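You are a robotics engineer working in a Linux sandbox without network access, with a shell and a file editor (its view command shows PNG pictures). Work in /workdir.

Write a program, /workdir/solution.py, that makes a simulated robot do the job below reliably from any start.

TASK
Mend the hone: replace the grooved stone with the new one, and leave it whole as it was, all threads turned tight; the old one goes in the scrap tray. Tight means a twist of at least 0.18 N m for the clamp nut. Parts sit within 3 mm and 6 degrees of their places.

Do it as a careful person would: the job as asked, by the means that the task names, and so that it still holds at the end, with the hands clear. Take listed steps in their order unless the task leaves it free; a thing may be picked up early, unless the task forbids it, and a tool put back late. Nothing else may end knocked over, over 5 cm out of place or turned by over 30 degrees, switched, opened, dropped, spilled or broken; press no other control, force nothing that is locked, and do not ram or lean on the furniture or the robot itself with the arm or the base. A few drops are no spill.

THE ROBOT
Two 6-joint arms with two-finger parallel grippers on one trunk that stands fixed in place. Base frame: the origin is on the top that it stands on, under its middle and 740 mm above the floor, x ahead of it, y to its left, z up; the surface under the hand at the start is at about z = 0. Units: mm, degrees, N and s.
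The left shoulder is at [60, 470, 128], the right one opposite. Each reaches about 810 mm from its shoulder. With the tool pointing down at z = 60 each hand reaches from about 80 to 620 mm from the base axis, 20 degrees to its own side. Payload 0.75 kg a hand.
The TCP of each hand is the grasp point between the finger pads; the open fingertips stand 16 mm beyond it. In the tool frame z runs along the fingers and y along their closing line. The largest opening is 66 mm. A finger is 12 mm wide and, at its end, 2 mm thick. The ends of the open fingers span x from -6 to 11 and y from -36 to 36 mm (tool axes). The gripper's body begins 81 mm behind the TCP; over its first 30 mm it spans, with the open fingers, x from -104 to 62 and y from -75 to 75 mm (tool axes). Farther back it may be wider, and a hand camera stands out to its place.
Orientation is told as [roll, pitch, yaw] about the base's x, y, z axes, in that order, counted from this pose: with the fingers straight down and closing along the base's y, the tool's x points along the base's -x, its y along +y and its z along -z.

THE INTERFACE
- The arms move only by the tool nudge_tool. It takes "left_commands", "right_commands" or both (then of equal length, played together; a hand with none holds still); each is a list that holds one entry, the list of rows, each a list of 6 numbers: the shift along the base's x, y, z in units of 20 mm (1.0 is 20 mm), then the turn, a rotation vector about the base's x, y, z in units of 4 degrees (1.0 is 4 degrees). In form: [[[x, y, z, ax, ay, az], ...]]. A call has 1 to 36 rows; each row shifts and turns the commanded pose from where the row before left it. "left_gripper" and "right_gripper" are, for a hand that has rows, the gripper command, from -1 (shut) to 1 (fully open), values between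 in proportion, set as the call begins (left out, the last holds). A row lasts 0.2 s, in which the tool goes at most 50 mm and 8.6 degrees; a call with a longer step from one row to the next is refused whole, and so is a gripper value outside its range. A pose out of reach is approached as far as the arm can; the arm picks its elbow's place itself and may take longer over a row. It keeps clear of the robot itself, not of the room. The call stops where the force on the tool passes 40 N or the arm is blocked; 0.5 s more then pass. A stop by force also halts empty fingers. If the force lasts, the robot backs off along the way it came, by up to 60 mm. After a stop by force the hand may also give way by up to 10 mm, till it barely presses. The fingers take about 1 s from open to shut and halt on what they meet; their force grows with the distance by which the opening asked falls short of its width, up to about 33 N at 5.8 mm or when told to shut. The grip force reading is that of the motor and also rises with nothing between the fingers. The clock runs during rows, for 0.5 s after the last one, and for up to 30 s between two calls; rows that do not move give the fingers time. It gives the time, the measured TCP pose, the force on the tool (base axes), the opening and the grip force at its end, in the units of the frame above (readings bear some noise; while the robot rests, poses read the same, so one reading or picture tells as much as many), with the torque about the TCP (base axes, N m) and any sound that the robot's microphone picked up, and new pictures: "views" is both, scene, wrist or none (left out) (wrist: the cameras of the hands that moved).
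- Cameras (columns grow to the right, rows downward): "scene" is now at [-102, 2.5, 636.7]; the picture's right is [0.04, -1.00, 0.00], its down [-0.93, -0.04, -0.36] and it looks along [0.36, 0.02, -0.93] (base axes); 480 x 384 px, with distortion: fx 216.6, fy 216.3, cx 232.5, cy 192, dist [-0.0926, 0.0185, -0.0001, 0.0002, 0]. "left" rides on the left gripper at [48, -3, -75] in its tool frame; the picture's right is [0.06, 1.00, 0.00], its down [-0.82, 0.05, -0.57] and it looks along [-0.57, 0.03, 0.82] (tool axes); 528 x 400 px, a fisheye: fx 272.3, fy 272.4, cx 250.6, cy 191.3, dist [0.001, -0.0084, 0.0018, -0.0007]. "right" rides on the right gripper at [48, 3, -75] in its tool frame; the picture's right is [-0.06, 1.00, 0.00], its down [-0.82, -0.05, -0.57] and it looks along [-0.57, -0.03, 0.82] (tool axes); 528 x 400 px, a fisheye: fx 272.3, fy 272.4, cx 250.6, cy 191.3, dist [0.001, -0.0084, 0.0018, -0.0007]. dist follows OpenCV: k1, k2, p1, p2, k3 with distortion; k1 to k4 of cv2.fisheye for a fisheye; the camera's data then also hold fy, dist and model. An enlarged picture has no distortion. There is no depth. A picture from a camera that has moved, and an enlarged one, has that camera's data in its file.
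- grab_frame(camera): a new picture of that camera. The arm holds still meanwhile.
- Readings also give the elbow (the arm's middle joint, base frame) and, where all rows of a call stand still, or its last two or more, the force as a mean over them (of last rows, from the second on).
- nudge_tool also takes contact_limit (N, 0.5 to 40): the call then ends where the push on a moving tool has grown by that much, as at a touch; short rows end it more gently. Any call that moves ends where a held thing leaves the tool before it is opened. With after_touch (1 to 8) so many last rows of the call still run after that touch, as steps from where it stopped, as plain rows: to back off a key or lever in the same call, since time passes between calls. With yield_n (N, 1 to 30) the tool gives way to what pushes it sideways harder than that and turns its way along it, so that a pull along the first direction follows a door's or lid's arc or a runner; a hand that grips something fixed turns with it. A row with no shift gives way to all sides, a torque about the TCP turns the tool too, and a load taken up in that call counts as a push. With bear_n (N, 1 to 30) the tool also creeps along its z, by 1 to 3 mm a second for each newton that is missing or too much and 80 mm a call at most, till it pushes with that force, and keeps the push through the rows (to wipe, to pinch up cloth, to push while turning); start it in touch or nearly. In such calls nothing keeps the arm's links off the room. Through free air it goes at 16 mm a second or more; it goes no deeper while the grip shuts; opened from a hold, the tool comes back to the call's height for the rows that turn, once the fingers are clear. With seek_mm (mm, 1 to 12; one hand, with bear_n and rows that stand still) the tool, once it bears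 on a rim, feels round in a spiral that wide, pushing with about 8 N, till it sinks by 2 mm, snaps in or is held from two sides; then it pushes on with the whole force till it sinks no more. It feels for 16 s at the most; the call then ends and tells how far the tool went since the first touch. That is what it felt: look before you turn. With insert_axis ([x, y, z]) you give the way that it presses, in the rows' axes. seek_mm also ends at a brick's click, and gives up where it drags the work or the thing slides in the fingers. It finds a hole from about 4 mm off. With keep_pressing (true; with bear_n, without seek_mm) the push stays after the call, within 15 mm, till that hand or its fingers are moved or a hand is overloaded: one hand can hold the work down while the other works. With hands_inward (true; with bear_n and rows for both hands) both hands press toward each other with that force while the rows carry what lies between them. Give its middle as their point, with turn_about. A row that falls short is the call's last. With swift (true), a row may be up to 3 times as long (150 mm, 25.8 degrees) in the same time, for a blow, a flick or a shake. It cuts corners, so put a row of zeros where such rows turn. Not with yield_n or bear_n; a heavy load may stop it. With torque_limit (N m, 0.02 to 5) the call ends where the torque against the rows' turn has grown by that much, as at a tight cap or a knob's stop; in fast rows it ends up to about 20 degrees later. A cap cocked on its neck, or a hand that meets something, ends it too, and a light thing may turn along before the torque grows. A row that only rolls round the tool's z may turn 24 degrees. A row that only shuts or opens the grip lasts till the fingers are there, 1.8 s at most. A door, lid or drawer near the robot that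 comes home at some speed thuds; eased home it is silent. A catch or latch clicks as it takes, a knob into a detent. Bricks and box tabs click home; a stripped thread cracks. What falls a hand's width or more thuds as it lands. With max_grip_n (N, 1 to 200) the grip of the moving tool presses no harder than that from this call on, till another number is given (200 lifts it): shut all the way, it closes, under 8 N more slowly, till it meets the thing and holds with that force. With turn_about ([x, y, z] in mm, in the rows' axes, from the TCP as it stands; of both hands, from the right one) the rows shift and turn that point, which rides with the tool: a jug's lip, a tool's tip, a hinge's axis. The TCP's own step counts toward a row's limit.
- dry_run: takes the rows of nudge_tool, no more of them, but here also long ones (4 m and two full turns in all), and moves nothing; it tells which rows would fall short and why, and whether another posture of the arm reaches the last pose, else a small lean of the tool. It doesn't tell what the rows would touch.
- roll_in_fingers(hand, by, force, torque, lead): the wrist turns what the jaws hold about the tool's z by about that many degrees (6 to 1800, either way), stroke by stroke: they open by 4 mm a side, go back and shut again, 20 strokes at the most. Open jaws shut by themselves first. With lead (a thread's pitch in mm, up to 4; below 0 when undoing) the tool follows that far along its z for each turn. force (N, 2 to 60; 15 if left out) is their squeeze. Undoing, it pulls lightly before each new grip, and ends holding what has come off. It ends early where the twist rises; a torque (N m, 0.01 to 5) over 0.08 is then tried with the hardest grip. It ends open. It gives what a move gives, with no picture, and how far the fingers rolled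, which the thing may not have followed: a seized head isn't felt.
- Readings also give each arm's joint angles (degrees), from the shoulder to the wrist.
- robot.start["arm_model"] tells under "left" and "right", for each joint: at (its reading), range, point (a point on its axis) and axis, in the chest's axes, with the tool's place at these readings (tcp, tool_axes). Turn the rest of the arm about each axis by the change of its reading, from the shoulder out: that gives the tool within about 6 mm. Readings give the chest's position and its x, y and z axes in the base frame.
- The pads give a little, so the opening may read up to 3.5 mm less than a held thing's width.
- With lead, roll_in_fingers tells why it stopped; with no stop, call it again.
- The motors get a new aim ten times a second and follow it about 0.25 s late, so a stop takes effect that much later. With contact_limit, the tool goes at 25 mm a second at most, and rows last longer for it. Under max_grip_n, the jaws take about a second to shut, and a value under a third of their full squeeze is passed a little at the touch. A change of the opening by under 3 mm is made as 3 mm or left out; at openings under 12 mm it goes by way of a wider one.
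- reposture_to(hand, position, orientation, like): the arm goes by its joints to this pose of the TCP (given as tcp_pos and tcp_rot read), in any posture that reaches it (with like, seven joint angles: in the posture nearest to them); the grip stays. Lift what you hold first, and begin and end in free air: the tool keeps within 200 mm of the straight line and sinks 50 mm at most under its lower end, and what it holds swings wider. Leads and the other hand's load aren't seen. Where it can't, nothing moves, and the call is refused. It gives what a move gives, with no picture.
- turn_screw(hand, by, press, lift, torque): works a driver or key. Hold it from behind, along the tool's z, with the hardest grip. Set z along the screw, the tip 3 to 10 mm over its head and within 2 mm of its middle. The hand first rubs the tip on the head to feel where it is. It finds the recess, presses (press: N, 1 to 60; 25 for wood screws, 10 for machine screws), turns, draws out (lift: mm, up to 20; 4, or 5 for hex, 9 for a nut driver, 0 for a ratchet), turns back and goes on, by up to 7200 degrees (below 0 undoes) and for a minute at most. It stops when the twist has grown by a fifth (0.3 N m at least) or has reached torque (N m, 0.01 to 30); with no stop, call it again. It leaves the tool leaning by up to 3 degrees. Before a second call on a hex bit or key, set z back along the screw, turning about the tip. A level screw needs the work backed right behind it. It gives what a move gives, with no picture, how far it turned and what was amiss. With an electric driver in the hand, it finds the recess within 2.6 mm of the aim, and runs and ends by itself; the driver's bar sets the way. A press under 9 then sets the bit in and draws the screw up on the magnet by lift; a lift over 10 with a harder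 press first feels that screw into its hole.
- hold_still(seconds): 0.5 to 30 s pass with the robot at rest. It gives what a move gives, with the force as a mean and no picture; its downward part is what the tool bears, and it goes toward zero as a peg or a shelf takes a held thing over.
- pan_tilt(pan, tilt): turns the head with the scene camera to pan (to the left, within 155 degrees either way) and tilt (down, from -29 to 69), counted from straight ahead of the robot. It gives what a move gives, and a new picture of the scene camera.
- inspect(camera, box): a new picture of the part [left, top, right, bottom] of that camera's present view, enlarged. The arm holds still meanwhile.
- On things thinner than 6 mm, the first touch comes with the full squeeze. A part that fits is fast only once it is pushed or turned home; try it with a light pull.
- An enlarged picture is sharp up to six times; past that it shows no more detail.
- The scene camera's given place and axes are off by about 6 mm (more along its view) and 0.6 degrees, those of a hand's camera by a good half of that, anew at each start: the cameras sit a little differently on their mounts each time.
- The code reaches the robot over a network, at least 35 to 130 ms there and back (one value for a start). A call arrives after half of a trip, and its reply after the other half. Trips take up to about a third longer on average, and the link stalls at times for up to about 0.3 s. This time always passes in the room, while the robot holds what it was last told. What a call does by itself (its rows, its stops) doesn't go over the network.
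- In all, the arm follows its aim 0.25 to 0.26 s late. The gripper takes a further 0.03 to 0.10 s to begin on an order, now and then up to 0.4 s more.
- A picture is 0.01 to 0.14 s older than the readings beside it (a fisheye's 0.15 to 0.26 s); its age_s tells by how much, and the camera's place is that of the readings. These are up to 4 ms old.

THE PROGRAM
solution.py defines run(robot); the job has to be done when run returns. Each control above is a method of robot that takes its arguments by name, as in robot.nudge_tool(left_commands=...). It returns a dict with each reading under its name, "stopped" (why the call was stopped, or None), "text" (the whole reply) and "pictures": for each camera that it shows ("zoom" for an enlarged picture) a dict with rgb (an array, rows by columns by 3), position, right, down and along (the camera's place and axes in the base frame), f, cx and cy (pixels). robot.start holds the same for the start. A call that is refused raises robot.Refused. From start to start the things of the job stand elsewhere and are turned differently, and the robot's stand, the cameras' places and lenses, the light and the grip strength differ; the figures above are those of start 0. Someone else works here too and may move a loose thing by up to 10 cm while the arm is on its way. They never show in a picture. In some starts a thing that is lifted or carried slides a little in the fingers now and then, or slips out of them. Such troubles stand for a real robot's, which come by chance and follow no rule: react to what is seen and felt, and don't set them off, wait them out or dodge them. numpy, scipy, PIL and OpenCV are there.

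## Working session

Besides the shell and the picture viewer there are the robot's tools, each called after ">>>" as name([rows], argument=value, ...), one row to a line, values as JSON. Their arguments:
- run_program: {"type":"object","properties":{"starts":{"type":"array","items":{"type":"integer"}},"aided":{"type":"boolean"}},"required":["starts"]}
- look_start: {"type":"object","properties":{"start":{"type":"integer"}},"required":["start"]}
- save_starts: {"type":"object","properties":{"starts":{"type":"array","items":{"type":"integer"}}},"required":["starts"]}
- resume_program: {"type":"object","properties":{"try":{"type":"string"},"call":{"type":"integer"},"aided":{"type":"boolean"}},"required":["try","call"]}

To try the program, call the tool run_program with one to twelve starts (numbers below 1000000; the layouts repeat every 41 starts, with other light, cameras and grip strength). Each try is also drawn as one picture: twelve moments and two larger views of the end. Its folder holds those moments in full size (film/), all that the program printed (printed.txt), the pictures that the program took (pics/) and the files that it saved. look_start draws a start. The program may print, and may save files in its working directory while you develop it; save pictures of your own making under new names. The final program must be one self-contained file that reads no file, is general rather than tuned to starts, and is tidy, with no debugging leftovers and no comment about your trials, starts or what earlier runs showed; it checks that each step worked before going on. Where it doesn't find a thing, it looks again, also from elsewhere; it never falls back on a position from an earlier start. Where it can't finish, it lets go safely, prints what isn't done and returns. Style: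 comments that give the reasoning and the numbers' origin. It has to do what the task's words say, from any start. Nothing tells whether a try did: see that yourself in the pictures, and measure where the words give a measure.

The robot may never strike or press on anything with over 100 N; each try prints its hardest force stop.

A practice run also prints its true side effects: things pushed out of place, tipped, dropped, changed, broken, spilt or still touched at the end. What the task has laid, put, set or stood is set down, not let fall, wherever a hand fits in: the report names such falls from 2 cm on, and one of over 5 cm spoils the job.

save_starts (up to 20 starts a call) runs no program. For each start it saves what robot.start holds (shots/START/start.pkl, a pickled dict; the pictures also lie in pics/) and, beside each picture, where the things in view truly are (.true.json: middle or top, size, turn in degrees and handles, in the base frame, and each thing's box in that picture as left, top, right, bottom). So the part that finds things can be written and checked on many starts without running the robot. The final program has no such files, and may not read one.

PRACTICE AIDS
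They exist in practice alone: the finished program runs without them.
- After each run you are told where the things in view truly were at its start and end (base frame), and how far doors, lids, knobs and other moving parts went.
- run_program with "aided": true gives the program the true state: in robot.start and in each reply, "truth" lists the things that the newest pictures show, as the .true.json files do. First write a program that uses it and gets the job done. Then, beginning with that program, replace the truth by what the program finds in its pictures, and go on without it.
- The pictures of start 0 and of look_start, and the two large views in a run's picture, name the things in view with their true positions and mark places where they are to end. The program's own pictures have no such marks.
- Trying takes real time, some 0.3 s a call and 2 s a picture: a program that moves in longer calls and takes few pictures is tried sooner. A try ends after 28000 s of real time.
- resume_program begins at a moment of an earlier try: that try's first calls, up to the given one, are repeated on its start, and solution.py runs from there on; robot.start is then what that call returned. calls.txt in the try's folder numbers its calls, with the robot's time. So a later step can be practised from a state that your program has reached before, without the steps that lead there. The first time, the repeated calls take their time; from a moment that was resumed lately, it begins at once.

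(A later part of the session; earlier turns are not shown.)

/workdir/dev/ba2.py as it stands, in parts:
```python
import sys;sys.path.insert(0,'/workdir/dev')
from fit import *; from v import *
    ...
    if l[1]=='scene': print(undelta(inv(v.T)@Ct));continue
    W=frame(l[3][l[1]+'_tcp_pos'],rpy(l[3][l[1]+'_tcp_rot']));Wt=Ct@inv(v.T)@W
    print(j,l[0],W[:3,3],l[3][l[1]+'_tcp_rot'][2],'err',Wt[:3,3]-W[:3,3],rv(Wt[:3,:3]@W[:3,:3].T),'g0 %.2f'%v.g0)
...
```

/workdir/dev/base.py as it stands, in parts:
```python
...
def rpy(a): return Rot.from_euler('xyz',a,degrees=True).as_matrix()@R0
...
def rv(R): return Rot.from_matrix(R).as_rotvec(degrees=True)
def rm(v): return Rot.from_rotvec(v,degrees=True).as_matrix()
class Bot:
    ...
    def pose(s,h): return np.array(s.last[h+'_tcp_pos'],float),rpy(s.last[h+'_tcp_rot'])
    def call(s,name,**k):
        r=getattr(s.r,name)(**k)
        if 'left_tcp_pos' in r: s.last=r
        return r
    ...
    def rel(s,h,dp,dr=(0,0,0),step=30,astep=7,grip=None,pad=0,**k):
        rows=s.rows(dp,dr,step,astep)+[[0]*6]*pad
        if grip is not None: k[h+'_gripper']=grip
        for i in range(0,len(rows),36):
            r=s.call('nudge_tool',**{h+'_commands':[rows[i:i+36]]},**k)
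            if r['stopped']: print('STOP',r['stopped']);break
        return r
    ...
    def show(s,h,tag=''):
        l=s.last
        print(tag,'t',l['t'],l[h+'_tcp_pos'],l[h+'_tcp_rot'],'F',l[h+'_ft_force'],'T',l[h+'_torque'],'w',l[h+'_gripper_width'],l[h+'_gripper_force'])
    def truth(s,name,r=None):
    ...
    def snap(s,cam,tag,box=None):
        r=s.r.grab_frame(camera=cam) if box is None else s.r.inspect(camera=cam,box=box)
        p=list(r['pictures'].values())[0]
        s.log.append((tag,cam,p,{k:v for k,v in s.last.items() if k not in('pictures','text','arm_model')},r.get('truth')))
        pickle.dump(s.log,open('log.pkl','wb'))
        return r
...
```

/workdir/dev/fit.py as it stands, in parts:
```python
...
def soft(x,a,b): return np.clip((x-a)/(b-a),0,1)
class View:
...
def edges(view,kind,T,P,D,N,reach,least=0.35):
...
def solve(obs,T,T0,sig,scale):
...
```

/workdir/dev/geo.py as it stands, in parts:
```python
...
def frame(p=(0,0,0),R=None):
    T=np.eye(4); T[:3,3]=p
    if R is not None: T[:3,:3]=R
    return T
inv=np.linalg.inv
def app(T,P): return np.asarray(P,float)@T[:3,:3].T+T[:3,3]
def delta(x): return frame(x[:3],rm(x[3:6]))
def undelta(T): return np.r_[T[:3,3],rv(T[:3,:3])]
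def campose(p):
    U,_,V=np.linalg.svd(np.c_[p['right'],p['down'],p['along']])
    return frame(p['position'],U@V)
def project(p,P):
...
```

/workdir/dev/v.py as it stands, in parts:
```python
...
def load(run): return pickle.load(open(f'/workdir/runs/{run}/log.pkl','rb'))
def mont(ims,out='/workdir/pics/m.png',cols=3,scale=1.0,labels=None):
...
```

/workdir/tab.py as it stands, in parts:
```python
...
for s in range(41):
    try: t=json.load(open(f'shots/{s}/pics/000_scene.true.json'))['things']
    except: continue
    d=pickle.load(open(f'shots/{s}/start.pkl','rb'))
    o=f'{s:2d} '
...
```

View /workdir/pics/m.png

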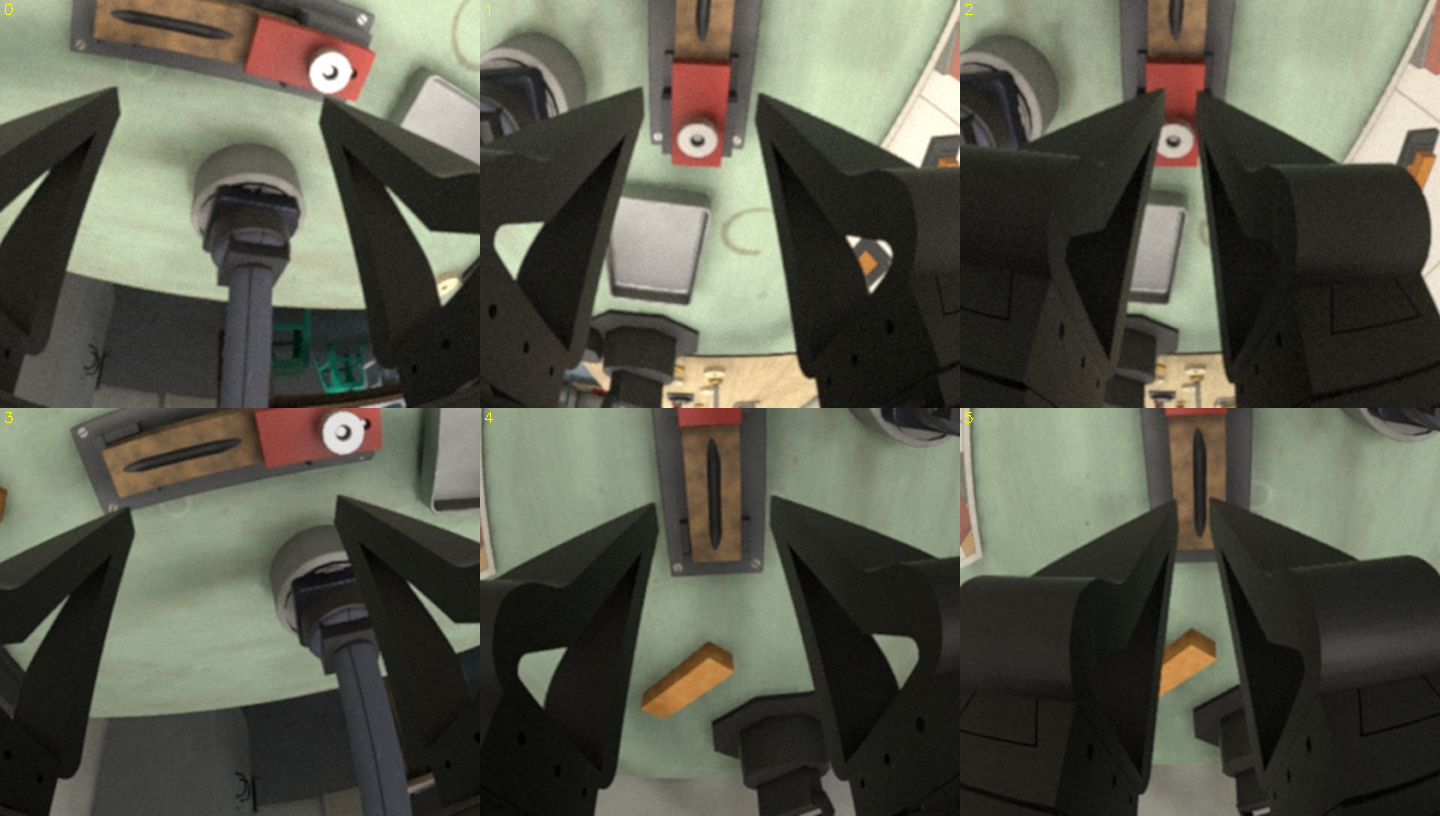

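```bash
cd /workdir; cat > dev/fing.py <<'E'
import sys;sys.path.insert(0,'/workdir/dev')
from fit import *; from v import *; from base import rpy
from scipy.optimize import least_squares
from scipy.sparse import lil_matrix
np.set_printoptions(precision=2,suppress=True,linewidth=150)
def mount(p,st,h): return inv(frame(st[h+'_tcp_pos'],rpy(st[h+'_tcp_rot'])))@campose(p)
L=load('008_start5')
ob={11:(35.9,[(302.5,132.5),(302.5,155),(353,362),(422,188)]),8:(65.9,[(341.7,132.5),(339,153),(408,349),(458,187)]),13:(10.1,[(269,134),(269,157.5),(312,381),(402,187)])}
def r0(x):
    return np.concatenate([(project(L[i][2],app(inv(mount(L[i][2],L[i][3],'right')),x.reshape(4,3)+[0,w/2,0]))-uv).ravel() for i,(w,uv) in ob.items()])
F=least_squares(r0,np.array([5,0,16,-5,0,16,-15,0,-45,12,25,-25.])).x.reshape(4,3);print(F)
def fmodel(F,w):
    A,B,D,U=F;P=[];T=[];N=[]
    for s in(1,-1):
        m=np.array([1,s,1])
        for a,b,n,t in((A,B,(0,-1,0.),np.linspace(.25,.75,4)),(B,D,(-.3,-1,0),np.linspace(.06,.75,14)),(A,U,(1,.3,.5),np.linspace(.08,.75,12))):
            P.append((a+t[:,None]*(b-a)+[0,w/2,0])*m);T.append(np.tile((b-a)/np.linalg.norm(b-a)*m,(len(t),1)));N.append(np.tile(n*m,(len(t),1)))
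    return np.vstack(P),np.vstack(T),np.vstack(N)
cams=[]
for s in [2,3,4,5,7,9,27,13]:
    L=load(f'008_start{s}')
    for h in('left','right'): cams.append((s,h,[(l[2],l[3]) for l in L if l[1]==h]))
for s in range(41):
    if s in [2,3,4,5,7,9,27,13]: continue
    d=pickle.load(open(f'shots/{s}/start.pkl','rb'))
    for h in('left','right'): cams.append((s,h,[(d['pictures'][h],d)]))
M0={h:np.mean([undelta(inv(frame([0,0,0],np.eye(3)))@mount(p,st,h)) for s,hh,v in cams if hh==h for p,st in v],0) for h in('left','right')};print(M0, np.std([undelta(mount(p,st,'left')) for s,hh,v in cams if hh=='left' for p,st in v],0))
X=np.zeros((len(cams),6))
for rnd,reach in enumerate((16,6,3)):
    O=[]
    for c,(s,h,vs) in enumerate(cams):
        for p,st in vs:
            v=View(p);v.maps={'dark':soft(v.maps['bright'],4.5,3.8)};w=st[h+'_gripper_width']
            q,n,f=edges(v,'dark',inv(delta(M0[h])@delta(X[c])),*fmodel(F,w),reach)
            O.append((c,h,{k:p[k] for k in p if k!='rgb'},w,q[f],n[f],f))
    def res(x):
        Fx=x[:12].reshape(4,3);Xx=x[12:].reshape(-1,6);r=[]
        for c,h,p,w,q,n,f in O: r.append(((project(p,app(inv(delta(M0[h])@delta(Xx[c])),fmodel(Fx,w)[0][f]))-q)*n).sum(1))
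        return np.r_[np.concatenate(r),(Xx/[2.5,2.5,2.5,.25,.25,.25]).ravel()*.15,(Fx-F).ravel()*.02]
    x0=np.r_[F.ravel(),X.ravel()];S=lil_matrix((len(res(x0)),len(x0)));S[:,:12]=1;a=0
    for c,h,p,w,q,n,f in O: S[a:a+len(q),12+6*c:18+6*c]=1;a+=len(q)
    for k in range(X.size): S[a+k,12+k]=1
    from scipy.optimize._numdiff import approx_derivative,group_columns
    S=S.tocsr();g=group_columns(S);x=x0
    for it in range(6):
        J=approx_derivative(res,x,method='2-point',abs_step=1e-4,sparsity=(S,g));r=res(x);w=1/(1+(r/(reach/6))**2);w[a:]=1
        x=x-np.linalg.solve((J.T@J.multiply(w[:,None])).toarray(),J.T@(w*r))
    F=x[:12].reshape(4,3);X=x[12:].reshape(-1,6);print(F,np.median(abs(r[:a])),X.mean(0),X.std(0))
for c in range(16): print(cams[c][:2],X[c])
pickle.dump((F,M0,{cams[c][:2]:X[c] for c in range(len(cams))}),open('dev/fing.pkl','wb'))
E
time python3 dev/fing.py
```

```text
[[  8.43   1.35  16.92]
 [ -0.66   1.24  16.52]
 [-20.89   7.19 -55.26]
 [ -3.94  46.4   -4.11]]
{'left': array([ 48.06,  -2.91, -74.53, -28.08, -26.45,  83.6 ]), 'right': array([ 47.96,   2.85, -75.  , -26.88, -28.52,  90.19])} [0.6  0.63 0.16 0.06 0.07 0.05]
[[  9.39   0.13  16.05]
 [ -0.62  -0.18  15.02]
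 [-24.26   6.53 -45.27]
 [ 13.3   48.2  -47.65]] 0.19554123393323086 [ 0.5  -0.01  0.05 -0.01 -0.23  0.22] [3.8  2.09 4.02 0.41 1.22 0.71]
[[  9.19   0.18  15.96]
 [ -0.89  -0.11  15.19]
 [-20.75   5.51 -39.18]
 [ 24.13  44.68 -71.19]] 0.09351134003534023 [ 0.19 -0.01  0.02 -0.01 -0.06  0.13] [2.32 2.23 4.05 0.26 0.45 0.34]
[[  9.14   0.22  15.88]
 [ -0.85  -0.1   15.07]
 [-19.44   5.15 -35.26]
 [ 23.25  33.29 -55.75]] 0.08749406503900015 [ 0.18  0.01 -0.03 -0.01 -0.03  0.11] [2.26 2.17 4.11 0.19 0.35 0.25]
(2, 'left') [-1.44  0.77 -5.19 -0.11  0.   -0.04]
(2, 'right') [-1.72  2.22 -1.68  0.19 -0.3  -0.07]
(3, 'left') [ 0.8  -0.51  0.75 -0.16  0.26  0.03]
(3, 'right') [ 4.36 -1.19  6.71  0.14  0.01  0.18]
(4, 'left') [-2.98 -1.03  4.66 -0.06  0.06  0.06]
(4, 'right') [ 1.38  0.45  5.95 -0.11 -0.37  0.07]
(5, 'left') [ 2.8   1.07 -2.69 -0.23  0.11  0.32]
(5, 'right') [-1.48  0.3  -2.15 -0.23 -0.04  0.04]
(7, 'left') [-1.27 -2.86 -2.41 -0.24 -0.04 -0.02]
(7, 'right') [-0.75 -2.28 -2.66  0.04  0.02  0.21]
(9, 'left') [-0.1  -1.75 -1.32 -0.19 -0.18  0.32]
(9, 'right') [ 0.08  3.13 -0.41 -0.32 -0.03  0.07]
(27, 'left') [-1.26  0.69 -2.81  0.25  0.57  0.36]
(27, 'right') [ 1.88 -0.39  6.01 -0.   -0.01  0.18]
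(13, 'left') [-0.84 -0.51  2.94 -0.28  0.26  0.1 ]
(13, 'right') [ 1.23 -2.16 -1.38 -0.17 -0.46 -0.15]
real	0m15.354s
user	0m15.119s
sys	0m0.350s
```

```bash
cd /workdir; cat > solution.py <<'E'
import sys; sys.path.insert(0,'/workdir/dev')
from base import *
def run(robot):
    b=Bot(robot); h='right'; rec=[]
    p,R=b.pose(h); cmd=[p,R]
    def go(p,R,pad=0,tag='',**k):
        p=np.array(p,float)
        b.rel(h,p-cmd[0],rv(R@cmd[1].T),pad=pad,**k); cmd[:]=[p,R]
        rec.append((tag,p,R,{k:v for k,v in b.last.items() if k not in('pictures','text','truth')}))
    go([200,-200,260],rpy([0,0,45])); c=np.array([145,-9,140.]); R=rpy([0,0,90])
    go(c,R)
    rng=np.random.default_rng(0)
    for i in range(14):
        go(c+rng.uniform(-15,15,3),rm(rng.uniform(-3,3,3))@R,tag='big')
        if i%2: 
            for k in range(3): go(*cmd,pad=2,tag='still')
    go(c,R)
    for ax in range(3):
        for d in [2]*4+[-1]*10: go(cmd[0]+d*np.eye(3)[ax],R,tag='ramp')
    for i in range(6):
        go(c+rng.uniform(-15,15,3),R,tag='big')
        t=cmd[0]; off=[np.array([1,1,1])*a for a in (4,-3.2,2.5,-1.8,1.2,-.6,0)]
        rows=[list(np.r_[d/20,0,0,0]) for d in np.diff([np.zeros(3)]+off,axis=0)]
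        b.call('nudge_tool',right_commands=[rows]); go(*cmd,tag='dither')
    pickle.dump((robot.start['arm_model'],rec),open('rec.pkl','wb'))
E
```

```text
(no output)
```

>>> run_program(starts=[1,3])

```text
start 1: the program ran to its end; ended at 99 s after 98 calls; force stops 0; side effects: none; picture: runs/009_start1/film.png
truly, at the start (base frame, mm): new stone middle [201.0, 296.0, 13.0], turned -12.0 degrees; stone clamp middle [145.0, -1.0, 45.0], turned -90.0 degrees; clamp nut middle [145.0, -9.0, 59.0], turned -90.0 degrees; grooved stone middle [145.0, 75.0, 25.0], turned -90.0 degrees; tray top [56.0, -178.0, 4.0], turned -70.0 degrees; honing leaflet middle [416.0, 19.0, 133.0], turned -74.0 degrees; scrap tray middle [56.0, -178.0, 13.0], turned -70.0 degrees
truly, at the end (base frame, mm): new stone middle [201.0, 296.0, 13.0], turned -12.0 degrees; stone clamp middle [145.0, -1.0, 45.0], turned -90.0 degrees; clamp nut middle [145.0, -9.0, 59.0], turned -90.0 degrees; grooved stone middle [145.0, 75.0, 25.0], turned -90.0 degrees; tray top [56.0, -178.0, 4.0], turned -70.0 degrees; scrap tray middle [56.0, -178.0, 13.0], turned -70.0 degrees; honing leaflet middle [416.0, 19.0, 133.0], turned -74.0 degrees

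start 3: the program ran to its end; ended at 93 s after 98 calls; force stops 0; side effects: none; picture: runs/009_start3/film.png
truly, at the start (base frame, mm): new stone middle [274.0, 232.0, 13.0], turned -76.0 degrees; stone clamp middle [145.0, -1.0, 45.0], turned -90.0 degrees; clamp nut middle [145.0, -9.0, 59.0], turned -90.0 degrees; grooved stone middle [145.0, 75.0, 25.0], turned -90.0 degrees; tray top [111.0, -247.0, 4.0], turned -80.0 degrees; honing leaflet middle [462.0, 52.0, 133.0], turned -87.0 degrees; scrap tray middle [111.0, -247.0, 13.0], turned -80.0 degrees
truly, at the end (base frame, mm): new stone middle [274.0, 232.0, 13.0], turned -76.0 degrees; stone clamp middle [145.0, -1.0, 45.0], turned -90.0 degrees; clamp nut middle [145.0, -9.0, 59.0], turned -90.0 degrees; grooved stone middle [145.0, 75.0, 25.0], turned -90.0 degrees; tray top [111.0, -247.0, 4.0], turned -80.0 degrees; honing leaflet middle [462.0, 52.0, 133.0], turned -87.0 degrees; scrap tray middle [111.0, -247.0, 13.0], turned -80.0 degrees
```

```bash
cd /workdir; cat > dev/fr.py <<'E'
import sys;sys.path.insert(0,'/workdir/dev')
from base import *
np.set_printoptions(precision=2,suppress=True,linewidth=170)
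def jac(m,q):
    R=np.eye(3);t=np.zeros(3);ax=[];pt=[]
    for j in(0,1,3,4,5,6):
        a,p=np.array(m['axis'][j]),np.array(m['point'][j]);ax.append(R@a);pt.append(R@p+t)
        Q=rm(a*(q[j]-m['at'][j]));t=R@(p-Q@p)+t;R=R@Q
    tcp=R@m['tcp']+t
    return np.array([np.r_[np.radians(np.cross(a,tcp-p)),a] for a,p in zip(ax,pt)]).T,tcp
if __name__=='__main__':
  for run in sys.argv[1:]:
    m,rec=pickle.load(open(f'runs/{run}/rec.pkl','rb'));m=m['right'];prev=None
    for k,(tag,p,R,l) in enumerate(rec):
        J,tcp=jac(m,l['right_joint angles']);x=np.array(l['right_tcp_pos']);Q=rpy(l['right_tcp_rot'])
        e=np.r_[p-x,rv(R@Q.T)];lag=np.linalg.solve(J,e)
        if prev is not None and (run==sys.argv[1] and (k<18 or 52<k<66 or k>80) or tag=='big' and k<25): print(tag[:3],'dq',np.linalg.solve(J,np.r_[x-prev[0],rv(Q@prev[1].T)]),'lag',lag,'e',e[:3].round(1))
        prev=x,Q
    print(J[:3],tcp-x)
E
python3 dev/fr.py 009_start1 009_start3 | tr -s ' '
```

```text
 dq [ 11.26 39.38 -38.6 0.12 -0. -33.87] lag [ 0.51 0.35 0.01 -1.17 -1.19 0.23] e [ 0.7 4.1 -3. ]
big dq [-0.84 1.5 -0.2 0.72 1.09 -3.68] lag [ 0.21 0.43 0.45 -0.79 -0.82 0.14] e [ 1.2 0.7 -6. ]
big dq [ 0.06 -0.2 0.15 1.16 -3.17 4.92] lag [ 0.17 -1.08 0.14 -0.9 -1.31 0.49] e [2.5 3.4 8. ]
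sti dq [-0.02 -0. -0.15 0.03 -0.05 0.08] lag [ 0.19 -1.08 0.29 -0.94 -1.27 0.42] e [2.3 2.6 7.2]
sti dq [-0.01 -0.08 0.07 0.02 -0.09 -0.01] lag [ 0.19 -1. 0.22 -0.95 -1.18 0.43] e [2.3 2.6 6.9]
sti dq [ 0.02 -0.02 -0.04 -0. 0.06 0.03] lag [ 0.17 -0.97 0.26 -0.95 -1.24 0.4 ] e [2.5 2.6 6.5]
big dq [-1.19 -0.58 0.17 -0.62 4.63 -3.88] lag [ 0.23 -1.11 0.24 -1.19 -0.7 0.11] e [2.5 0.6 7.3]
big dq [ 2.75 0.9 0.1 -0.82 -2.15 1.75] lag [ 0.26 0.49 0.25 -1.5 -1.11 0.59] e [ 3.6 2.2 -5.6]
sti dq [ 0.03 0.06 -0.04 -0.19 -0.06 0.15] lag [ 0.23 0.43 0.29 -1.31 -1.05 0.44] e [ 3.1 1.9 -5.3]
sti dq [-0. -0.01 0.06 0. -0.05 -0. ] lag [ 0.23 0.45 0.22 -1.31 -1. 0.45] e [ 3.1 2. -5.1]
sti dq [-0. 0. 0.01 0. -0.02 -0. ] lag [ 0.23 0.44 0.21 -1.31 -0.99 0.45] e [ 3.1 2. -5. ]
big dq [-1.61 -2.66 0.49 0.79 -1.59 -1.38] lag [ 0.17 -1.09 0.75 -0.9 -1.19 -0.01] e [1.9 0.2 4.8]
big dq [ 0.01 0.15 2.33 -0.82 -2.7 1.99] lag [ 0.46 0.66 0.44 -1.39 -1.1 0.53] e [ 1.5 1.7 -7.7]
sti dq [ 0.04 0. 0.15 -0.12 -0.07 0.16] lag [ 0.41 0.66 0.29 -1.27 -1.02 0.37] e [ 1.5 2.1 -6.9]
sti dq [-0. -0.01 0.09 0. -0.08 -0. ] lag [ 0.42 0.67 0.2 -1.27 -0.94 0.38] e [ 1.5 2.2 -6.5]
sti dq [-0.01 -0.03 0.12 0. -0.09 -0.01] lag [ 0.42 0.7 0.08 -1.27 -0.85 0.39] e [ 1.5 2.4 -6.1]
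big dq [ 1.07 4.17 -10.48 -0.1 8.71 0.7 ] lag [ 0.43 0.82 -0.93 -1.24 -0.17 0.76] e [ 1.6 4.3 -2.2]
big dq [-0.03 -3.12 9.25 -1.32 -8.31 -1.22] lag [ 0.3 -1.08 0.91 -1.38 -1.46 0.42] e [2.4 0.5 4. ]
big dq [ 0.71 4.16 -10.22 2.74 9.14 3.86] lag [ 0.36 0.76 -0.65 -0.82 -0.45 0.7 ] e [ 0.6 4.3 -3.2]
big dq [ 0.03 -4.4 9.86 -2.63 -8.02 0.84] lag [ 0.44 -0.88 0.85 -1.61 -1.6 0.72] e [2.3 1.3 2.6]
ram dq [ 0.01 -0.03 -0.58 -0.02 0.19 0.02] lag [ 0.56 0.16 -0.14 -1.26 -0.88 0.69] e [ 0.5 3.6 -0.7]
ram dq [ 0.07 0.12 -0.59 0.04 0.28 0.07] lag [ 0.53 0.45 -0.21 -1.3 -0.91 0.66] e [ 0.9 4. -2.8]
ram dq [ 0.01 0.51 -0.88 -0. 0.38 0.01] lag [ 0.57 0.37 0.01 -1.3 -1.04 0.69] e [ 0.5 3.6 -3.2]
ram dq [ 0.06 -0.02 -0.03 0.02 -0.05 0.06] lag [ 0.49 0.17 0.37 -1.32 -1.11 0.61] e [ 1. 2.2 -3.5]
ram dq [ 0.01 0.08 -0.1 -0.02 0.12 0.01] lag [ 0.46 -0.11 0.81 -1.3 -1.36 0.57] e [ 1. 1.2 -3.4]
ram dq [-0.01 -0.07 0.27 -0.02 -0.1 -0.01] lag [ 0.44 -0.24 0.86 -1.28 -1.38 0.56] e [ 1. 1. -2.6]
ram dq [0.02 0.07 0.22 0.04 0.02 0.02] lag [ 0.4 -0.52 0.96 -1.33 -1.52 0.52] e [ 1.5 0.9 -0.9]
ram dq [ 0. -0.04 0.52 -0.04 -0.27 -0. ] lag [ 0.38 -0.68 0.77 -1.29 -1.36 0.5 ] e [1.6 1.1 1.4]
ram dq [-0.01 -0.05 0.38 -0.02 -0.24 -0.01] lag [ 0.37 -0.83 0.71 -1.27 -1.24 0.5 ] e [1.6 0.9 3. ]
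ram dq [ 0.01 -0.05 0.35 -0.04 -0.11 0.02] lag [ 0.33 -0.99 0.68 -1.23 -1.26 0.46] e [1.8 1. 4.4]
ram dq [-0.04 -0.03 0.23 0.08 -0.08 -0.05] lag [ 0.35 -1.16 0.78 -1.31 -1.29 0.49] e [1.9 0.7 5.3]
ram dq [ 0.01 -0.13 0.09 0. 0.04 0.01] lag [ 0.31 -1.24 1.01 -1.31 -1.45 0.45] e [2.1 0.2 4.7]
ram dq [ 0.01 -0.08 0.23 -0.02 -0.05 0.02] lag [ 0.28 -1.36 1.09 -1.3 -1.51 0.41] e [2.3 0. 5.2]
dit dq [ 0.06 0.57 -0.58 0.04 0.32 0.06] lag [ 0.39 -0.12 0.37 -1.26 -1.1 0.49] e [ 1.5 2. -1.1]
big dq [-2.31 -1.97 4.05 -0.04 -1.21 -2.12] lag [ 0.34 -1.21 0.99 -1.26 -1.5 0.27] e [1.8 0.3 4.4]
dit dq [-0.02 -0.35 0.52 -0.01 -0.17 -0.22] lag [ 0.36 -0.86 0.46 -1.25 -1.33 0.49] e [2. 2. 4.3]
big dq [ 0.54 4.35 -4.37 -0.06 -0.61 0.44] lag [ 0.46 0.73 -0.6 -1.19 -1.21 0.7 ] e [ 1.7 6.5 -3.2]
dit dq [ 0.03 0.67 -0.62 0.05 -0.25 0.12] lag [ 0.42 0.06 0. -1.24 -0.95 0.58] e [ 1.4 3. -0.7]
big dq [ 0.12 0.3 -4.64 -0.05 5.05 0.13] lag [ 0.53 -0.71 -0.01 -1.18 -0.88 0.68] e [0.2 2.8 5.8]
dit dq [ 0.11 -0.06 -0.62 0.06 0.38 0.11] lag [ 0.43 -0.64 0.59 -1.25 -1.26 0.56] e [1.1 1.6 2.1]
big dq [ 2.62 -0.02 1.12 -0.02 -0.56 2.41] lag [ 0.31 -1.36 1.07 -1.2 -1.54 0.66] e [1.7 0.5 5.7]
dit dq [-0.1 -0.27 0.53 0.02 -0.36 0.09] lag [ 0.41 -1.09 0.53 -1.22 -1.18 0.57] e [1.1 1.5 6.2]
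big dq [-2.67 -1.29 5.76 0.03 -4.4 -2.57] lag [ 0.32 -1.31 0.99 -1.26 -1.48 0.38] e [1.9 0.5 5.5]
dit dq [-0.07 -0.43 0.66 -0.08 -0.35 -0.17] lag [ 0.39 -0.88 0.32 -1.17 -1.13 0.55] e [1.4 2.3 5.4]
[[-8. -0.01 -0.91 -3.37 -0.73 0. ]
 [ 1.62 -0.03 -4.28 0.73 -3.41 0. ]
 [ 0. -8.16 -5.05 0.07 0.11 -0. ]] [ -0.24 0.13 -128.6 ]
big dq [-1.12 1.31 -0.03 0.98 0.79 -4.1 ] lag [ 0.42 0.41 0.44 -1. -0.76 0.48] e [ 0.2 0.7 -5.8]
big dq [ 0.04 -0.11 -0. 1.09 -3.21 4.7 ] lag [ 0.4 -1.19 0.29 -1.02 -1.22 1.05] e [0.8 2.7 8.1]
big dq [-1.11 -0.19 -0.1 -0.65 4.92 -3.56] lag [ 0.45 -1.55 0.47 -1.37 -0.88 0.43] e [1.3 0.4 9.6]
big dq [ 2.96 0.39 0.31 -1.1 -2.54 2.17] lag [ 0.29 0.58 0.25 -1.47 -0.89 0.52] e [ 3.1 1.5 -6.3]
big dq [-1.74 -2.42 0.4 1.01 -1.24 -2.04] lag [ 0.35 -1.47 0.88 -1.19 -1.45 0.61] e [1.5 0.5 7.2]
big dq [ 0.01 -0.06 2.4 -0.95 -2.92 2. ] lag [ 0.64 0.48 0.51 -1.58 -1.15 1.15] e [ 0.6 1.7 -6.6]
big dq [ 1.31 3.96 -10.02 -0.38 8.3 1.47] lag [ 0.36 0.75 -1.13 -1.24 0.1 0.7 ] e [ 2.1 4. -0.6]
big dq [-0.05 -3.22 9.31 -1.27 -8.05 -1.15] lag [ 0.27 -1.05 0.65 -1.44 -1.45 0.3 ] e [3.1 1.5 5.1]
big dq [ 0.51 4.04 -9.96 2.99 8.8 3.98] lag [ 0.55 0.75 -1. -1.11 -0.22 0.51] e [ 0.2 4.9 -1.4]
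big dq [ 0.14 -4.15 9.96 -3.17 -8.32 0.79] lag [ 0.51 -1.12 0.43 -1.38 -1.11 0.66] e [1. 1.7 6.7]
[[-7.99 -0.01 -0.93 -3.37 -0.75 0. ]
 [ 1.65 -0.05 -4.29 0.74 -3.4 0. ]
 [ 0. -8.16 -5.05 0.07 0.11 -0. ]] [ 0.21 0.15 -127.72]
```

```bash
cd /workdir; mkdir -p src; cat > src/10_geo.py <<'E'
# ---------------------------------------------------------------- geometry
# A pose is a 4 x 4 matrix; lengths are in mm, angles in degrees.

inv = np.linalg.inv
norm = np.linalg.norm


def turn(vector):
    return Rotation.from_rotvec(vector, degrees=True).as_matrix()


def turn_vector(matrix):
    return Rotation.from_matrix(matrix).as_rotvec(degrees=True)


def pose(place=(0, 0, 0), axes=None):
    result = np.eye(4)
    result[:3, 3] = place
    if axes is not None:
        result[:3, :3] = axes
    return result


def flat(x, y, z=0.0, yaw=0.0):
    """A level pose."""
    return pose((x, y, z), turn((0, 0, yaw)))


def pose_of(six):
    return pose(six[:3], turn(six[3:]))


def six_of(frame):
    return np.r_[frame[:3, 3], turn_vector(frame[:3, :3])]


def gap(target, now):
    """Shift and turn, in base axes, that lead from one pose to another."""
    return np.r_[target[:3, 3] - now[:3, 3], turn_vector(target[:3, :3] @ now[:3, :3].T)]


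def shifted(frame, shift):
    return pose(frame[:3, 3] + shift, frame[:3, :3])


def carry(frame, points):
    return np.asarray(points, float) @ frame[:3, :3].T + frame[:3, 3]


def yaw_of(frame):
    return np.degrees(np.arctan2(frame[1, 0], frame[0, 0]))


def tilt_of(frame):
    return np.degrees(np.arccos(np.clip(frame[2, 2], -1, 1)))


def wrap(angle, period=360.0):
    return (angle + period / 2) % period - period / 2


def ramp(value, zero, one):
    return np.clip((value - zero) / (one - zero), 0, 1)


E
cat > src/20_model.py <<'E'
# ---------------------------------------------------------------- the things
# Sizes are measured from camera pictures. Boxes are (lowest corner, highest corner).
# The hone's frame lies on the table under the stud, x from the stone toward the dowel.
# A loose part's frame lies in its middle, x along its length.

PLATE = ((-179, -40, 0), (41, 40, 12))
BLOCK = ((-19, -25, 12), (31, 25, 38))          # carries the stud and the dowel
SCREWS = [(x, y, 12) for x in (-169.7, 31.5) for y in (-33.3, 33.3)]
SCREW_RADIUS = 3.7
STONE = ((-65, -18, -13), (65, 18, 13))
CLAMP = ((-39, -18, -7), (39, 18, 7))           # its holes lie on the +x side
NUT = ((-11, -11, -7), (11, 11, 7))             # stands for the round nut in sight tests
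NUT_RADIUS = 13.0
TRAY = ((-95, -55, -12.5), (95, 55, 12.5))
STONE_SEAT, CLAMP_SEAT, NUT_SEAT = flat(-84, 0, 25), flat(-8, 0, 45), flat(0, 0, 59)

# A finger's outline as its hand camera sees it (tool frame, y from the pad): the two
# corners of the tip, a point down the pad's edge and a point along the finger's back.
FINGER = np.array([[9.14, 0.22, 15.88], [-0.85, -0.1, 15.07],
                   [-19.44, 5.15, -35.26], [23.25, 33.29, -55.75]])
DOWN = np.diag([1.0, -1.0, -1.0])               # tool axes: fingers down, camera toward +x


def box_outline(box, eye, spacing=4.0):
    """Points, directions and outward normals along a box's silhouette, seen from eye."""
    low, high = np.array(box, float)
    points, along, outward = [], [], []
    for a in range(3):
        b, c = (a + 1) % 3, (a + 2) % 3
        for sb, sc in ((-1, -1), (-1, 1), (1, -1), (1, 1)):
            at_b, at_c = (high if sb > 0 else low)[b], (high if sc > 0 else low)[c]
            if (sb * (eye[b] - at_b) > 0) == (sc * (eye[c] - at_c) > 0):
                continue
            count = max(2, int((high[a] - low[a]) / spacing))
            edge = np.zeros((count, 3))
            edge[:, a], edge[:, b], edge[:, c] = np.linspace(low[a] + 2, high[a] - 2, count), at_b, at_c
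            points.append(edge)
            along.append(np.tile(np.eye(3)[a], (count, 1)))
            outward.append(np.tile(sb * np.eye(3)[b] + sc * np.eye(3)[c], (count, 1)))
    return np.vstack(points), np.vstack(along), np.vstack(outward)


def circle(middle, radius, count=12):
    angle = np.arange(count) * 2 * np.pi / count + 0.1
    outward = np.c_[np.cos(angle), np.sin(angle), 0 * angle]
    return np.array(middle) + radius * outward, outward[:, [1, 0, 2]] * [-1, 1, 0], outward


def finger_outline(opening):
    tip, heel, pad, back = FINGER
    points, along, outward = [], [], []
    for mirror in (np.array([1, 1, 1]), np.array([1, -1, 1])):
        for a, b, out, share in ((tip, heel, (0, -1, 0), np.linspace(0.25, 0.75, 5)),
                                 (heel, pad, (-0.3, -1, 0), np.linspace(0.06, 0.75, 14)),
                                 (tip, back, (1, 0.3, 0.5), np.linspace(0.08, 0.75, 12))):
            points.append((a + share[:, None] * (b - a) + [0, opening / 2, 0]) * mirror)
            along.append(np.tile((b - a) / norm(b - a) * mirror, (len(share), 1)))
            outward.append(np.tile(out * mirror, (len(share), 1)))
    return np.vstack(points), np.vstack(along), np.vstack(outward)


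def screened(eye, points, frame, box, margin=2.0):
    """Which of the points a box, standing at frame, hides from eye."""
    local = inv(frame)
    eye, ray = carry(local, eye), carry(local, points) - carry(local, eye)
    ray[np.abs(ray) < 1e-9] = 1e-9
    a, b = (np.array(box[0]) - margin - eye) / ray, (np.array(box[1]) + margin - eye) / ray
    enter, leave = np.minimum(a, b).max(1), np.maximum(a, b).min(1)
    return (enter < leave) & (enter < 1) & (leave > 0)


E
cat > src/30_view.py <<'E'
# ---------------------------------------------------------------- pictures

def sample(image, pixels):
    """Bilinear values of an image at an array (n, m, 2) of pixels."""
    pixels = np.clip(pixels, -1000, 3000).astype(np.float32)
    return cv2.remap(image, pixels[..., 0], pixels[..., 1], cv2.INTER_LINEAR,
                     borderMode=cv2.BORDER_REPLICATE)


class View:
    """A picture, its camera's pose, and maps that tell how well a pixel fits a colour."""

    def __init__(self, picture, camera=None):
        self.lens = picture
        if camera is None:
            u, _, v = np.linalg.svd(np.c_[picture["right"], picture["down"], picture["along"]])
            camera = pose(picture["position"], u @ v)
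        self.camera, self.eye = camera, camera[:3, 3]
        self.image = cv2.GaussianBlur(picture["rgb"].astype(np.float32), (0, 0), 0.6)
        # Ratios of the channels hold in light and shade alike.
        r, g, b = np.moveaxis(np.log(cv2.GaussianBlur(self.image, (0, 0), 0.8) + 8), 2, 0)
        green = g - (r + b) / 2
        table = (green > 0.05) & (g > r) & (g > b) & (g > 4.2)
        usual = np.median(green[table]) if table.sum() > 500 else 0.13
        bright = (r + g + b) / 3
        self.maps = {
            "solid": 1 - ramp(green, usual - 0.14, usual - 0.04) * ramp(r - g, 0.08, 0),
            "red": ramp(r - g, 0.45, 0.7) * ramp(g - b, 0.4, 0.25),
            "orange": ramp(r - b, 0.25, 0.5) * ramp(g - b, 0.12, 0.25) * ramp(r - g, 0, 0.1),
            "bright": bright,
            "black": ramp(bright, 4.5, 3.8),
        }
        self.clear = np.zeros(bright.shape, np.float32)
        self.clear[5:-5, 5:-5] = 1
        if picture.get("model") == "fisheye":
            # The lens's circle ends 60 degrees off the axis.
            rows, columns = np.indices(bright.shape)
            self.clear *= np.hypot(columns - picture["cx"], rows - picture["cy"]) < picture["f"]
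        self.held = []

    def project(self, points):
        lens = self.lens
        x, y, z = np.moveaxis((points - self.eye) @ self.camera[:3, :3], -1, 0)
        k = lens.get("dist")
        if lens.get("model") == "fisheye":
            r = np.hypot(x, y) + 1e-9
            s = np.arctan2(r, z) ** 2
            scale = np.sqrt(s) * (1 + s * (k[0] + s * (k[1] + s * (k[2] + s * k[3])))) / r
            u, v = x * scale, y * scale
        else:
            u, v = x / np.maximum(z, 1), y / np.maximum(z, 1)
            if k is not None:
                s = u * u + v * v
                scale = 1 + s * (k[0] + s * (k[1] + s * k[4]))
                u, v = (u * scale + 2 * k[2] * u * v + k[3] * (s + 2 * u * u),
                        v * scale + k[2] * (s + 2 * v * v) + 2 * k[3] * u * v)
        return np.stack([lens["cx"] + lens["f"] * u, lens["cy"] + lens.get("fy", lens["f"]) * v], -1)

    def mask_fingers(self, tool, opening):
        tip, heel, pad, back = FINGER
        knuckle = tip + 0.75 * (back - tip)
        corners = np.array([heel + 1.7 * (pad - heel), heel, tip, knuckle,
                            knuckle + [0, 150, 0], pad + [-40, 150, -35], pad + [-40, 0, -35]])
        rim = np.vstack([np.linspace(a, b, 8) for a, b in zip(corners, corners[1:])])
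        for side in (1, -1):
            pixels = self.project(carry(tool, (rim + [0, opening / 2, 0]) * [1, side, 1]))
            pixels = np.clip(pixels, -5000, 5000).astype(np.int32)
            cv2.fillPoly(self.clear, [pixels], 0)
            cv2.polylines(self.clear, [pixels], True, 0, 8)

    def sees(self, points, screens=()):
        seen = sample(self.clear, self.project(points)[None])[0] > 0.5
        for frame, box in list(screens) + self.held:
            seen &= ~screened(self.eye, points, frame, box)
        return seen

    def edges(self, kind, points, along, outward, reach):
        """Looks across each model edge, within reach pixels, for the place where the colour
        map falls. Gives these places, the search directions, and where one was found."""
        at = self.project(points)
        tangent = self.project(points + 0.1 * along) - at
        tangent /= norm(tangent, axis=1)[:, None] + 1e-12
        normal = tangent[:, ::-1] * [-1, 1]
        normal *= np.where((normal * (self.project(points + 0.1 * outward) - at)).sum(1) < 0, -1, 1)[:, None]
        offsets = np.arange(-reach - 4, reach + 5.0)
        lines = [at[:, None] + offsets[:, None] * normal[:, None] + k * tangent[:, None] for k in (-1.5, 0, 1.5)]
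        member = sum(sample(self.maps[kind], line) for line in lines) / 3
        colour = sum(sample(self.image, line) for line in lines) / 3

        def moved(values, by):
            return values[:, 4 + by:len(offsets) - 4 + by]

        fall = (moved(member, -2) + moved(member, -3) - moved(member, 2) - moved(member, 3)) / 2
        score = (np.clip(fall - 0.3, 0, 0.5) * norm(moved(colour, 1) - moved(colour, -1), axis=2)
                 * np.exp(-0.5 * (offsets[4:-4] / reach) ** 2))
        best = score.argmax(1) + 4
        # The edge itself is the centroid of the colour's change around the best pixel.
        near = colour[np.arange(len(at))[:, None], best[:, None] + np.arange(-3, 4)]
        change = near[:, -2:].sum(1) - near[:, :2].sum(1)
        weight = np.clip((np.diff(near, axis=1) * change[:, None]).sum(2), 0, None) ** 2 + 1e-9
        offset = offsets[best] + weight @ np.arange(-2.5, 3) / weight.sum(1)
        return at + offset[:, None] * normal, normal, score.max(1) > 0.3


def fit(view, outline, guess, spread, reaches=(12, 6, 3), prior=None):
    """Moves a model until its outline lies on the picture's edges.

    outline(frame) lists (colour map, points, directions, normals) in the model's frame.
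    spread is how far (mm and degrees, model axes) the pose may be off the prior.
    Gives the pose and the share of the outline that the picture bears out."""
    frame, prior = guess, guess if prior is None else prior
    stiffness = 1 / np.array(spread, float) ** 2
    share = 0.0
    for reach in reaches:
        found, total = [], 0
        for kind, points, along, outward in outline(frame):
            if len(points):
                axes = frame[:3, :3].T
                pixels, normal, ok = view.edges(kind, carry(frame, points), along @ axes, outward @ axes, reach)
                found.append((points[ok], pixels[ok], normal[ok]))
                total += len(points)
        if sum(len(part[0]) for part in found) < 8:
            return guess, 0.0
        points, pixels, normal = (np.vstack(part) for part in zip(*found))

        def misses(trial):
            return ((view.project(carry(trial, points)) - pixels) * normal).sum(1)

        for _ in range(6):
            miss = misses(frame)
            slope = np.stack([(misses(frame @ step) - miss) / 1e-3 for step in SMALL_STEPS], 1)
            weight = 1 / (1 + (miss * 5 / reach) ** 2)
            frame = frame @ pose_of(-np.linalg.solve(
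                slope.T @ (slope * weight[:, None]) + np.diag(stiffness),
                slope.T @ (weight * miss) + six_of(inv(prior) @ frame) * stiffness))
        share = (np.abs(misses(frame)) < 1.2).sum() / total
    return frame, share


SMALL_STEPS = [pose_of(1e-3 * axis) for axis in np.eye(6)]


def slide(view, outline, frame, span):
    """Coarse start for fit: swings the model about the camera, by up to span degrees, to where
    its colours lie inside its outline and not outside."""
    limit = view.lens["f"] * np.radians(span)
    steps = np.arange(-limit, limit, max(1.5, limit / 18))
    shifts = np.stack(np.meshgrid(steps, steps), -1).reshape(-1, 1, 2)
    score = np.zeros(len(shifts))
    for kind, points, _, outward in outline(frame):
        if len(points) and kind != "bright":
            inner, outer = (view.project(carry(frame, points + k * outward)) for k in (-2.5, 2.5))
            score += (sample(view.maps[kind], inner + shifts) - sample(view.maps[kind], outer + shifts)).sum(1)
    right, down = np.degrees(shifts[score.argmax(), 0] / view.lens["f"])
    return view.camera @ pose(axes=turn((-down, right, 0))) @ inv(view.camera) @ frame


def visible(view, frame, kind, edges, screens=()):
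    points, along, outward = edges
    seen = view.sees(carry(frame, points), screens)
    return kind, points[seen], along[seen], outward[seen]


def hone_outline(view, clamped):
    """The plate's rim and its four screws; the red clamp too while the nut fixes it."""
    def outline(frame):
        eye = carry(inv(frame), view.eye)
        nut = [(frame @ NUT_SEAT, ((-13, -13, -5), (13, 13, 7)))]
        screens = nut + [(frame, BLOCK), (frame @ STONE_SEAT, STONE), (frame @ CLAMP_SEAT, CLAMP)]
        parts = [visible(view, frame, "solid", box_outline(PLATE, eye), screens)]
        parts += [visible(view, frame, "bright", circle(screw, SCREW_RADIUS), screens) for screw in SCREWS]
        if clamped:
            seated = np.array(CLAMP) + CLAMP_SEAT[:3, 3]
            parts.append(visible(view, frame, "red", box_outline(seated, eye, 3), nut))
        return parts
    return outline


E
cat > src/00_head.py <<'E'
import cv2
import numpy as np
from scipy.spatial.transform import Rotation

E
cat > build.sh <<'E'
cd /workdir; cat src/*.py > dev/sol.py
E
sh build.sh
cat > dev/t1.py <<'E'
import sys;sys.path.insert(0,'/workdir/dev')
import sol
from sol import *; from v import *; from base import rpy
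from geo import delta
np.set_printoptions(precision=2,suppress=True,linewidth=170)
F,M0,X=pickle.load(open('dev/fing.pkl','rb'))
def views():
  for s in [2,3,4,5,7,9,27,13]:
    L=load(f'008_start{s}');t=[t for t in json.load(open(f'shots/{s}/pics/000_scene.true.json'))['things'] if t['name']=='clamp nut'][0]
    H=flat(*t['centre'][:2],0,t['yaw'])
    for _,h,p,st,_ in L:
        W=pose(st[h+'_tcp_pos'],rpy(st[h+'_tcp_rot']));v=View(p,W@delta(M0[h])@delta(X[s,h]));v.mask_fingers(W,st[h+'_gripper_width'])
        yield s,h,W,H,v,st
import json
if __name__=='__main__':
  R=[];last=None
  for s,h,W,H,v,st in views():
    o=hone_outline(v,True);T=slide(v,o,H,9);T,sh=fit(v,o,T,[20,20,20,6,6,6],(14,8,4,3),H)
    Wt=H@inv(T)@W
    if s in(2,5,27): print(s,h,'%4.0f %2.0f'%(st[h+'_tcp_rot'][2],st[h+'_gripper_width']),gap(Wt,W),'%.2f'%sh)
    ob=[]
    for k,(kind,P,D,N) in enumerate(o(T)):
        if len(P):
            q,n,f=v.edges(kind,carry(T,P),D@T[:3,:3].T,N@T[:3,:3].T,3);ob.append((k,P[f],N[f],q[f],n[f]))
    v.image=v.maps=v.clear=None;v.lens={k:a for k,a in v.lens.items() if k!='rgb'}
    if sh>.6:R.append((v,T,ob))
  # shared shape parameters
  def res(v,T,ob,d):
    r=[]
    for k,P,N,q,n in ob:
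        P=P.copy()
        if k==0: P[:,0]+=np.interp(P[:,0],[-179,41],d[:2]);P[:,1]*=1+d[2]/40;P[:,2]+=np.interp(P[:,2],[0,12],[0,d[3]]);b=d[4]
        elif k<5: P+=[d[5+(k>2)],d[7]*np.sign(P[0,1]),d[8]];P+=N*d[9];b=d[10]
        else: b=d[11];P[:,1]*=1+d[12]/18
        r.append(((v.project(carry(T,P))-q)*n).sum(1)+b)
    return np.concatenate(r)
  for free in([4,5,6,7,8,9,10,11],list(range(12))):
    d=np.zeros(13);Ts=[r[1] for r in R]
    for it in range(4):
      A=np.eye(13)*.01;g=np.zeros(13);al=[]
      for i,(v,_,ob) in enumerate(R):
        T=Ts[i];r=res(v,T,ob,d);w=1/(1+(r/.4)**2);al+=list(r)
        Jp=np.stack([(res(v,T@s,ob,d)-r)/1e-3 for s in SMALL_STEPS],1);Jd=np.stack([(res(v,T,ob,d+1e-3*e)-r)/1e-3 for e in np.eye(13)],1)
        K=inv(Jp.T@(Jp*w[:,None]))@(Jp*w[:,None]).T;Ts[i]=T@pose_of(-K@r);Jr=Jd-Jp@K@Jd;rr=r-Jp@K@r
        A+=Jr.T@(Jr*w[:,None]);g+=Jr.T@(w*rr)
      d[free]-=np.linalg.solve(A[np.ix_(free,free)],g[free])
    print(len(R),d,np.median(np.abs(al)))
E
time python3 dev/t1.py | tr -s ' '
```

```text
2 left -90 66 [-0.47 -0.01 0.04 -0.76 -0.05 -5.29] 0.96
2 left -170 66 [ 2.5 4.8 1.6 -1.88 1.24 -5.2 ] 0.86
2 left -10 66 [-8.65 6.14 1.53 -2.1 -2.85 -5.83] 0.92
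2 left 80 66 [-0.41 -0.37 1.13 0.13 0.02 -5.34] 0.91
2 left -90 36 [-0.16 -1.33 -0.05 -0.47 0.18 -5.35] 0.91
2 left -90 25 [-0.31 -1.05 0.31 -0.48 0.2 -5.3 ] 0.97
2 left -90 10 [-0.53 -1.21 0.36 -0.3 0.14 -5.31] 0.99
2 right 90 66 [-1.3 3.52 -1.28 0.28 -1.39 -0.71] 0.94
2 right 170 66 [ 4.83 6.56 -1.32 -1. 0.84 -0.58] 0.87
2 right 10 66 [-7.53 6.86 -1. -0.89 -3.79 -1.09] 0.92
2 right -80 66 [-1.66 3.28 -1.56 -0.21 -1.88 -0.74] 0.92
2 right 90 36 [-1.3 3.41 -1.7 0.31 -1.26 -0.78] 0.93
2 right 90 25 [-1.42 3.48 -1.41 0.27 -1.35 -0.77] 0.96
2 right 90 10 [-1.66 3.54 -1.4 0.28 -1.42 -0.62] 0.99
5 left -90 66 [-0.12 -4.26 -3.95 -0.83 -1.83 0.03] 0.95
5 left -170 66 [ 3.49 1.25 -2.14 -1.96 -0.54 0.16] 0.88
5 left -10 66 [-3.91 0.38 -2.24 -1.97 -3.43 -0.43] 0.86
5 left 80 66 [-0.45 -4.59 -3.3 -0.2 -2.1 -0.19] 0.91
5 left -90 36 [-0.1 -4.07 -4.21 -0.83 -1.76 0.05] 0.97
5 left -90 25 [-0.35 -4.87 -4.27 -0.68 -1.86 -0.05] 0.96
5 left -90 10 [-0.01 -3.25 -3.78 -1.19 -1.73 -0.04] 0.99
5 right 90 66 [ 2.11 -2.37 1.31 -0.55 -0.6 0.49] 0.92
5 right 170 66 [ 4.01 -0.04 2. -1.68 -0.01 0.58] 0.88
5 right 10 66 [-0.88 0.49 2.59 -1.52 -2.07 0.26] 0.89
5 right -80 66 [ 1.63 -1.72 0.81 -1.52 -1.25 0.44] 0.96
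5 right 90 36 [ 2.21 -2.33 1.35 -0.6 -0.62 0.43] 0.91
5 right 90 25 [ 2.34 -1.97 1.44 -0.51 -0.64 0.42] 0.95
5 right 90 10 [ 2.18 -2.16 1.59 -0.66 -0.71 0.47] 1.00
27 left -90 66 [-1.67 -1.11 1.04 -0.68 0.36 0.32] 0.89
27 left -170 66 [ 0.5 -2.98 1.99 0.24 1.36 0.18] 0.91
27 left -10 66 [-3.63 -5.21 1.92 0.78 -0.4 0.51] 0.75
27 left -89 36 [-1.81 -1.14 0.87 -0.75 0.34 0.22] 0.91
27 left -90 25 [-2.03 -1.08 1.01 -0.69 0.3 0.3 ] 0.95
27 left -90 10 [-1.84 -1.33 1.13 -0.56 0.43 0.36] 0.96
27 right 90 66 [ 2.46 2.68 -4.15 -0.66 -3.34 -0.14] 0.92
27 right 170 66 [ 6.37 -3.31 -3.54 0.68 -1.82 -0.34] 0.96
27 right 10 66 [-2.83 -1.63 -2.54 0.52 -5.51 0.17] 0.72
27 right 90 36 [ 2.58 2.65 -4.58 -0.74 -3.43 -0.03] 0.90
27 right 90 25 [ 2.79 3.48 -4.18 -0.88 -3.33 -0.05] 0.93
27 right 90 10 [ 2.81 3.89 -3.56 -1.01 -3.3 -0.04] 0.85Traceback (most recent call last):
  File "/workdir/dev/t1.py", line 42, in <module>
    T=Ts[i];r=res(v,T,ob,d);w=1/(1+(r/.4)**2);al+=list(r)
              ~~~^^^^^^^^^^
  File "/workdir/dev/t1.py", line 33, in res
    elif k<5: P+=[d[5+(k>2)],d[7]*np.sign(P[0,1]),d[8]];P+=N*d[9];b=d[10]
                                          ~^^^^^
IndexError: index 0 is out of bounds for axis 0 with size 0

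real	0m5.243s
user	0m4.916s
sys	0m0.505s
```

```bash
cd /workdir; sed -i 's/;ob.append((k,P\[f\],N\[f\],q\[f\],n\[f\]))/\n            if f.any(): ob.append((k,P[f],N[f],q[f],n[f]))/; s/if s in(2,5,27): print/if s in(): print/' dev/t1.py; cat >> dev/t1.py <<'E'
  ims=[]
  G=list(views())
  for i in(0,1,2,9):
    s,h,W,H,v,st=G[i];o=hone_outline(v,True);T=slide(v,o,H,9);T,sh=fit(v,o,T,[20,20,20,6,6,6],(14,8,4,3),H)
    im=cv2.resize(v.lens['rgb'],None,fx=3,fy=3,interpolation=cv2.INTER_CUBIC)
    for kind,P,D,N in o(T):
        if not len(P): continue
        q,n,f=v.edges(kind,carry(T,P),D@T[:3,:3].T,N@T[:3,:3].T,3);a=v.project(carry(T,P))
        for aa,qq,ff in zip(a,q,f):
            cv2.circle(im,tuple(np.round(aa*3+1).astype(int)),1,(0,0,255),-1)
            if ff: cv2.line(im,tuple(np.round(aa*3+1).astype(int)),tuple(np.round((aa+10*(qq-aa))*3+1).astype(int)),(255,255,0),1)
    ims.append(im[0:560,330:1180])
  mont(ims,cols=2)
E
python3 dev/t1.py | tr -s ' '
```

```text
110 [ 0. 0. 0. 0. 0.01 0.15 -0.02 -0.23 -0.04 -0.08 0.16 -0.1 0. ] 0.14737974971560996
110 [-2.9 0.49 0.68 -1.88 0.08 -2.28 0.35 0.26 -1.04 -0.08 0.19 0.19 0. ] 0.16584666941302545
```

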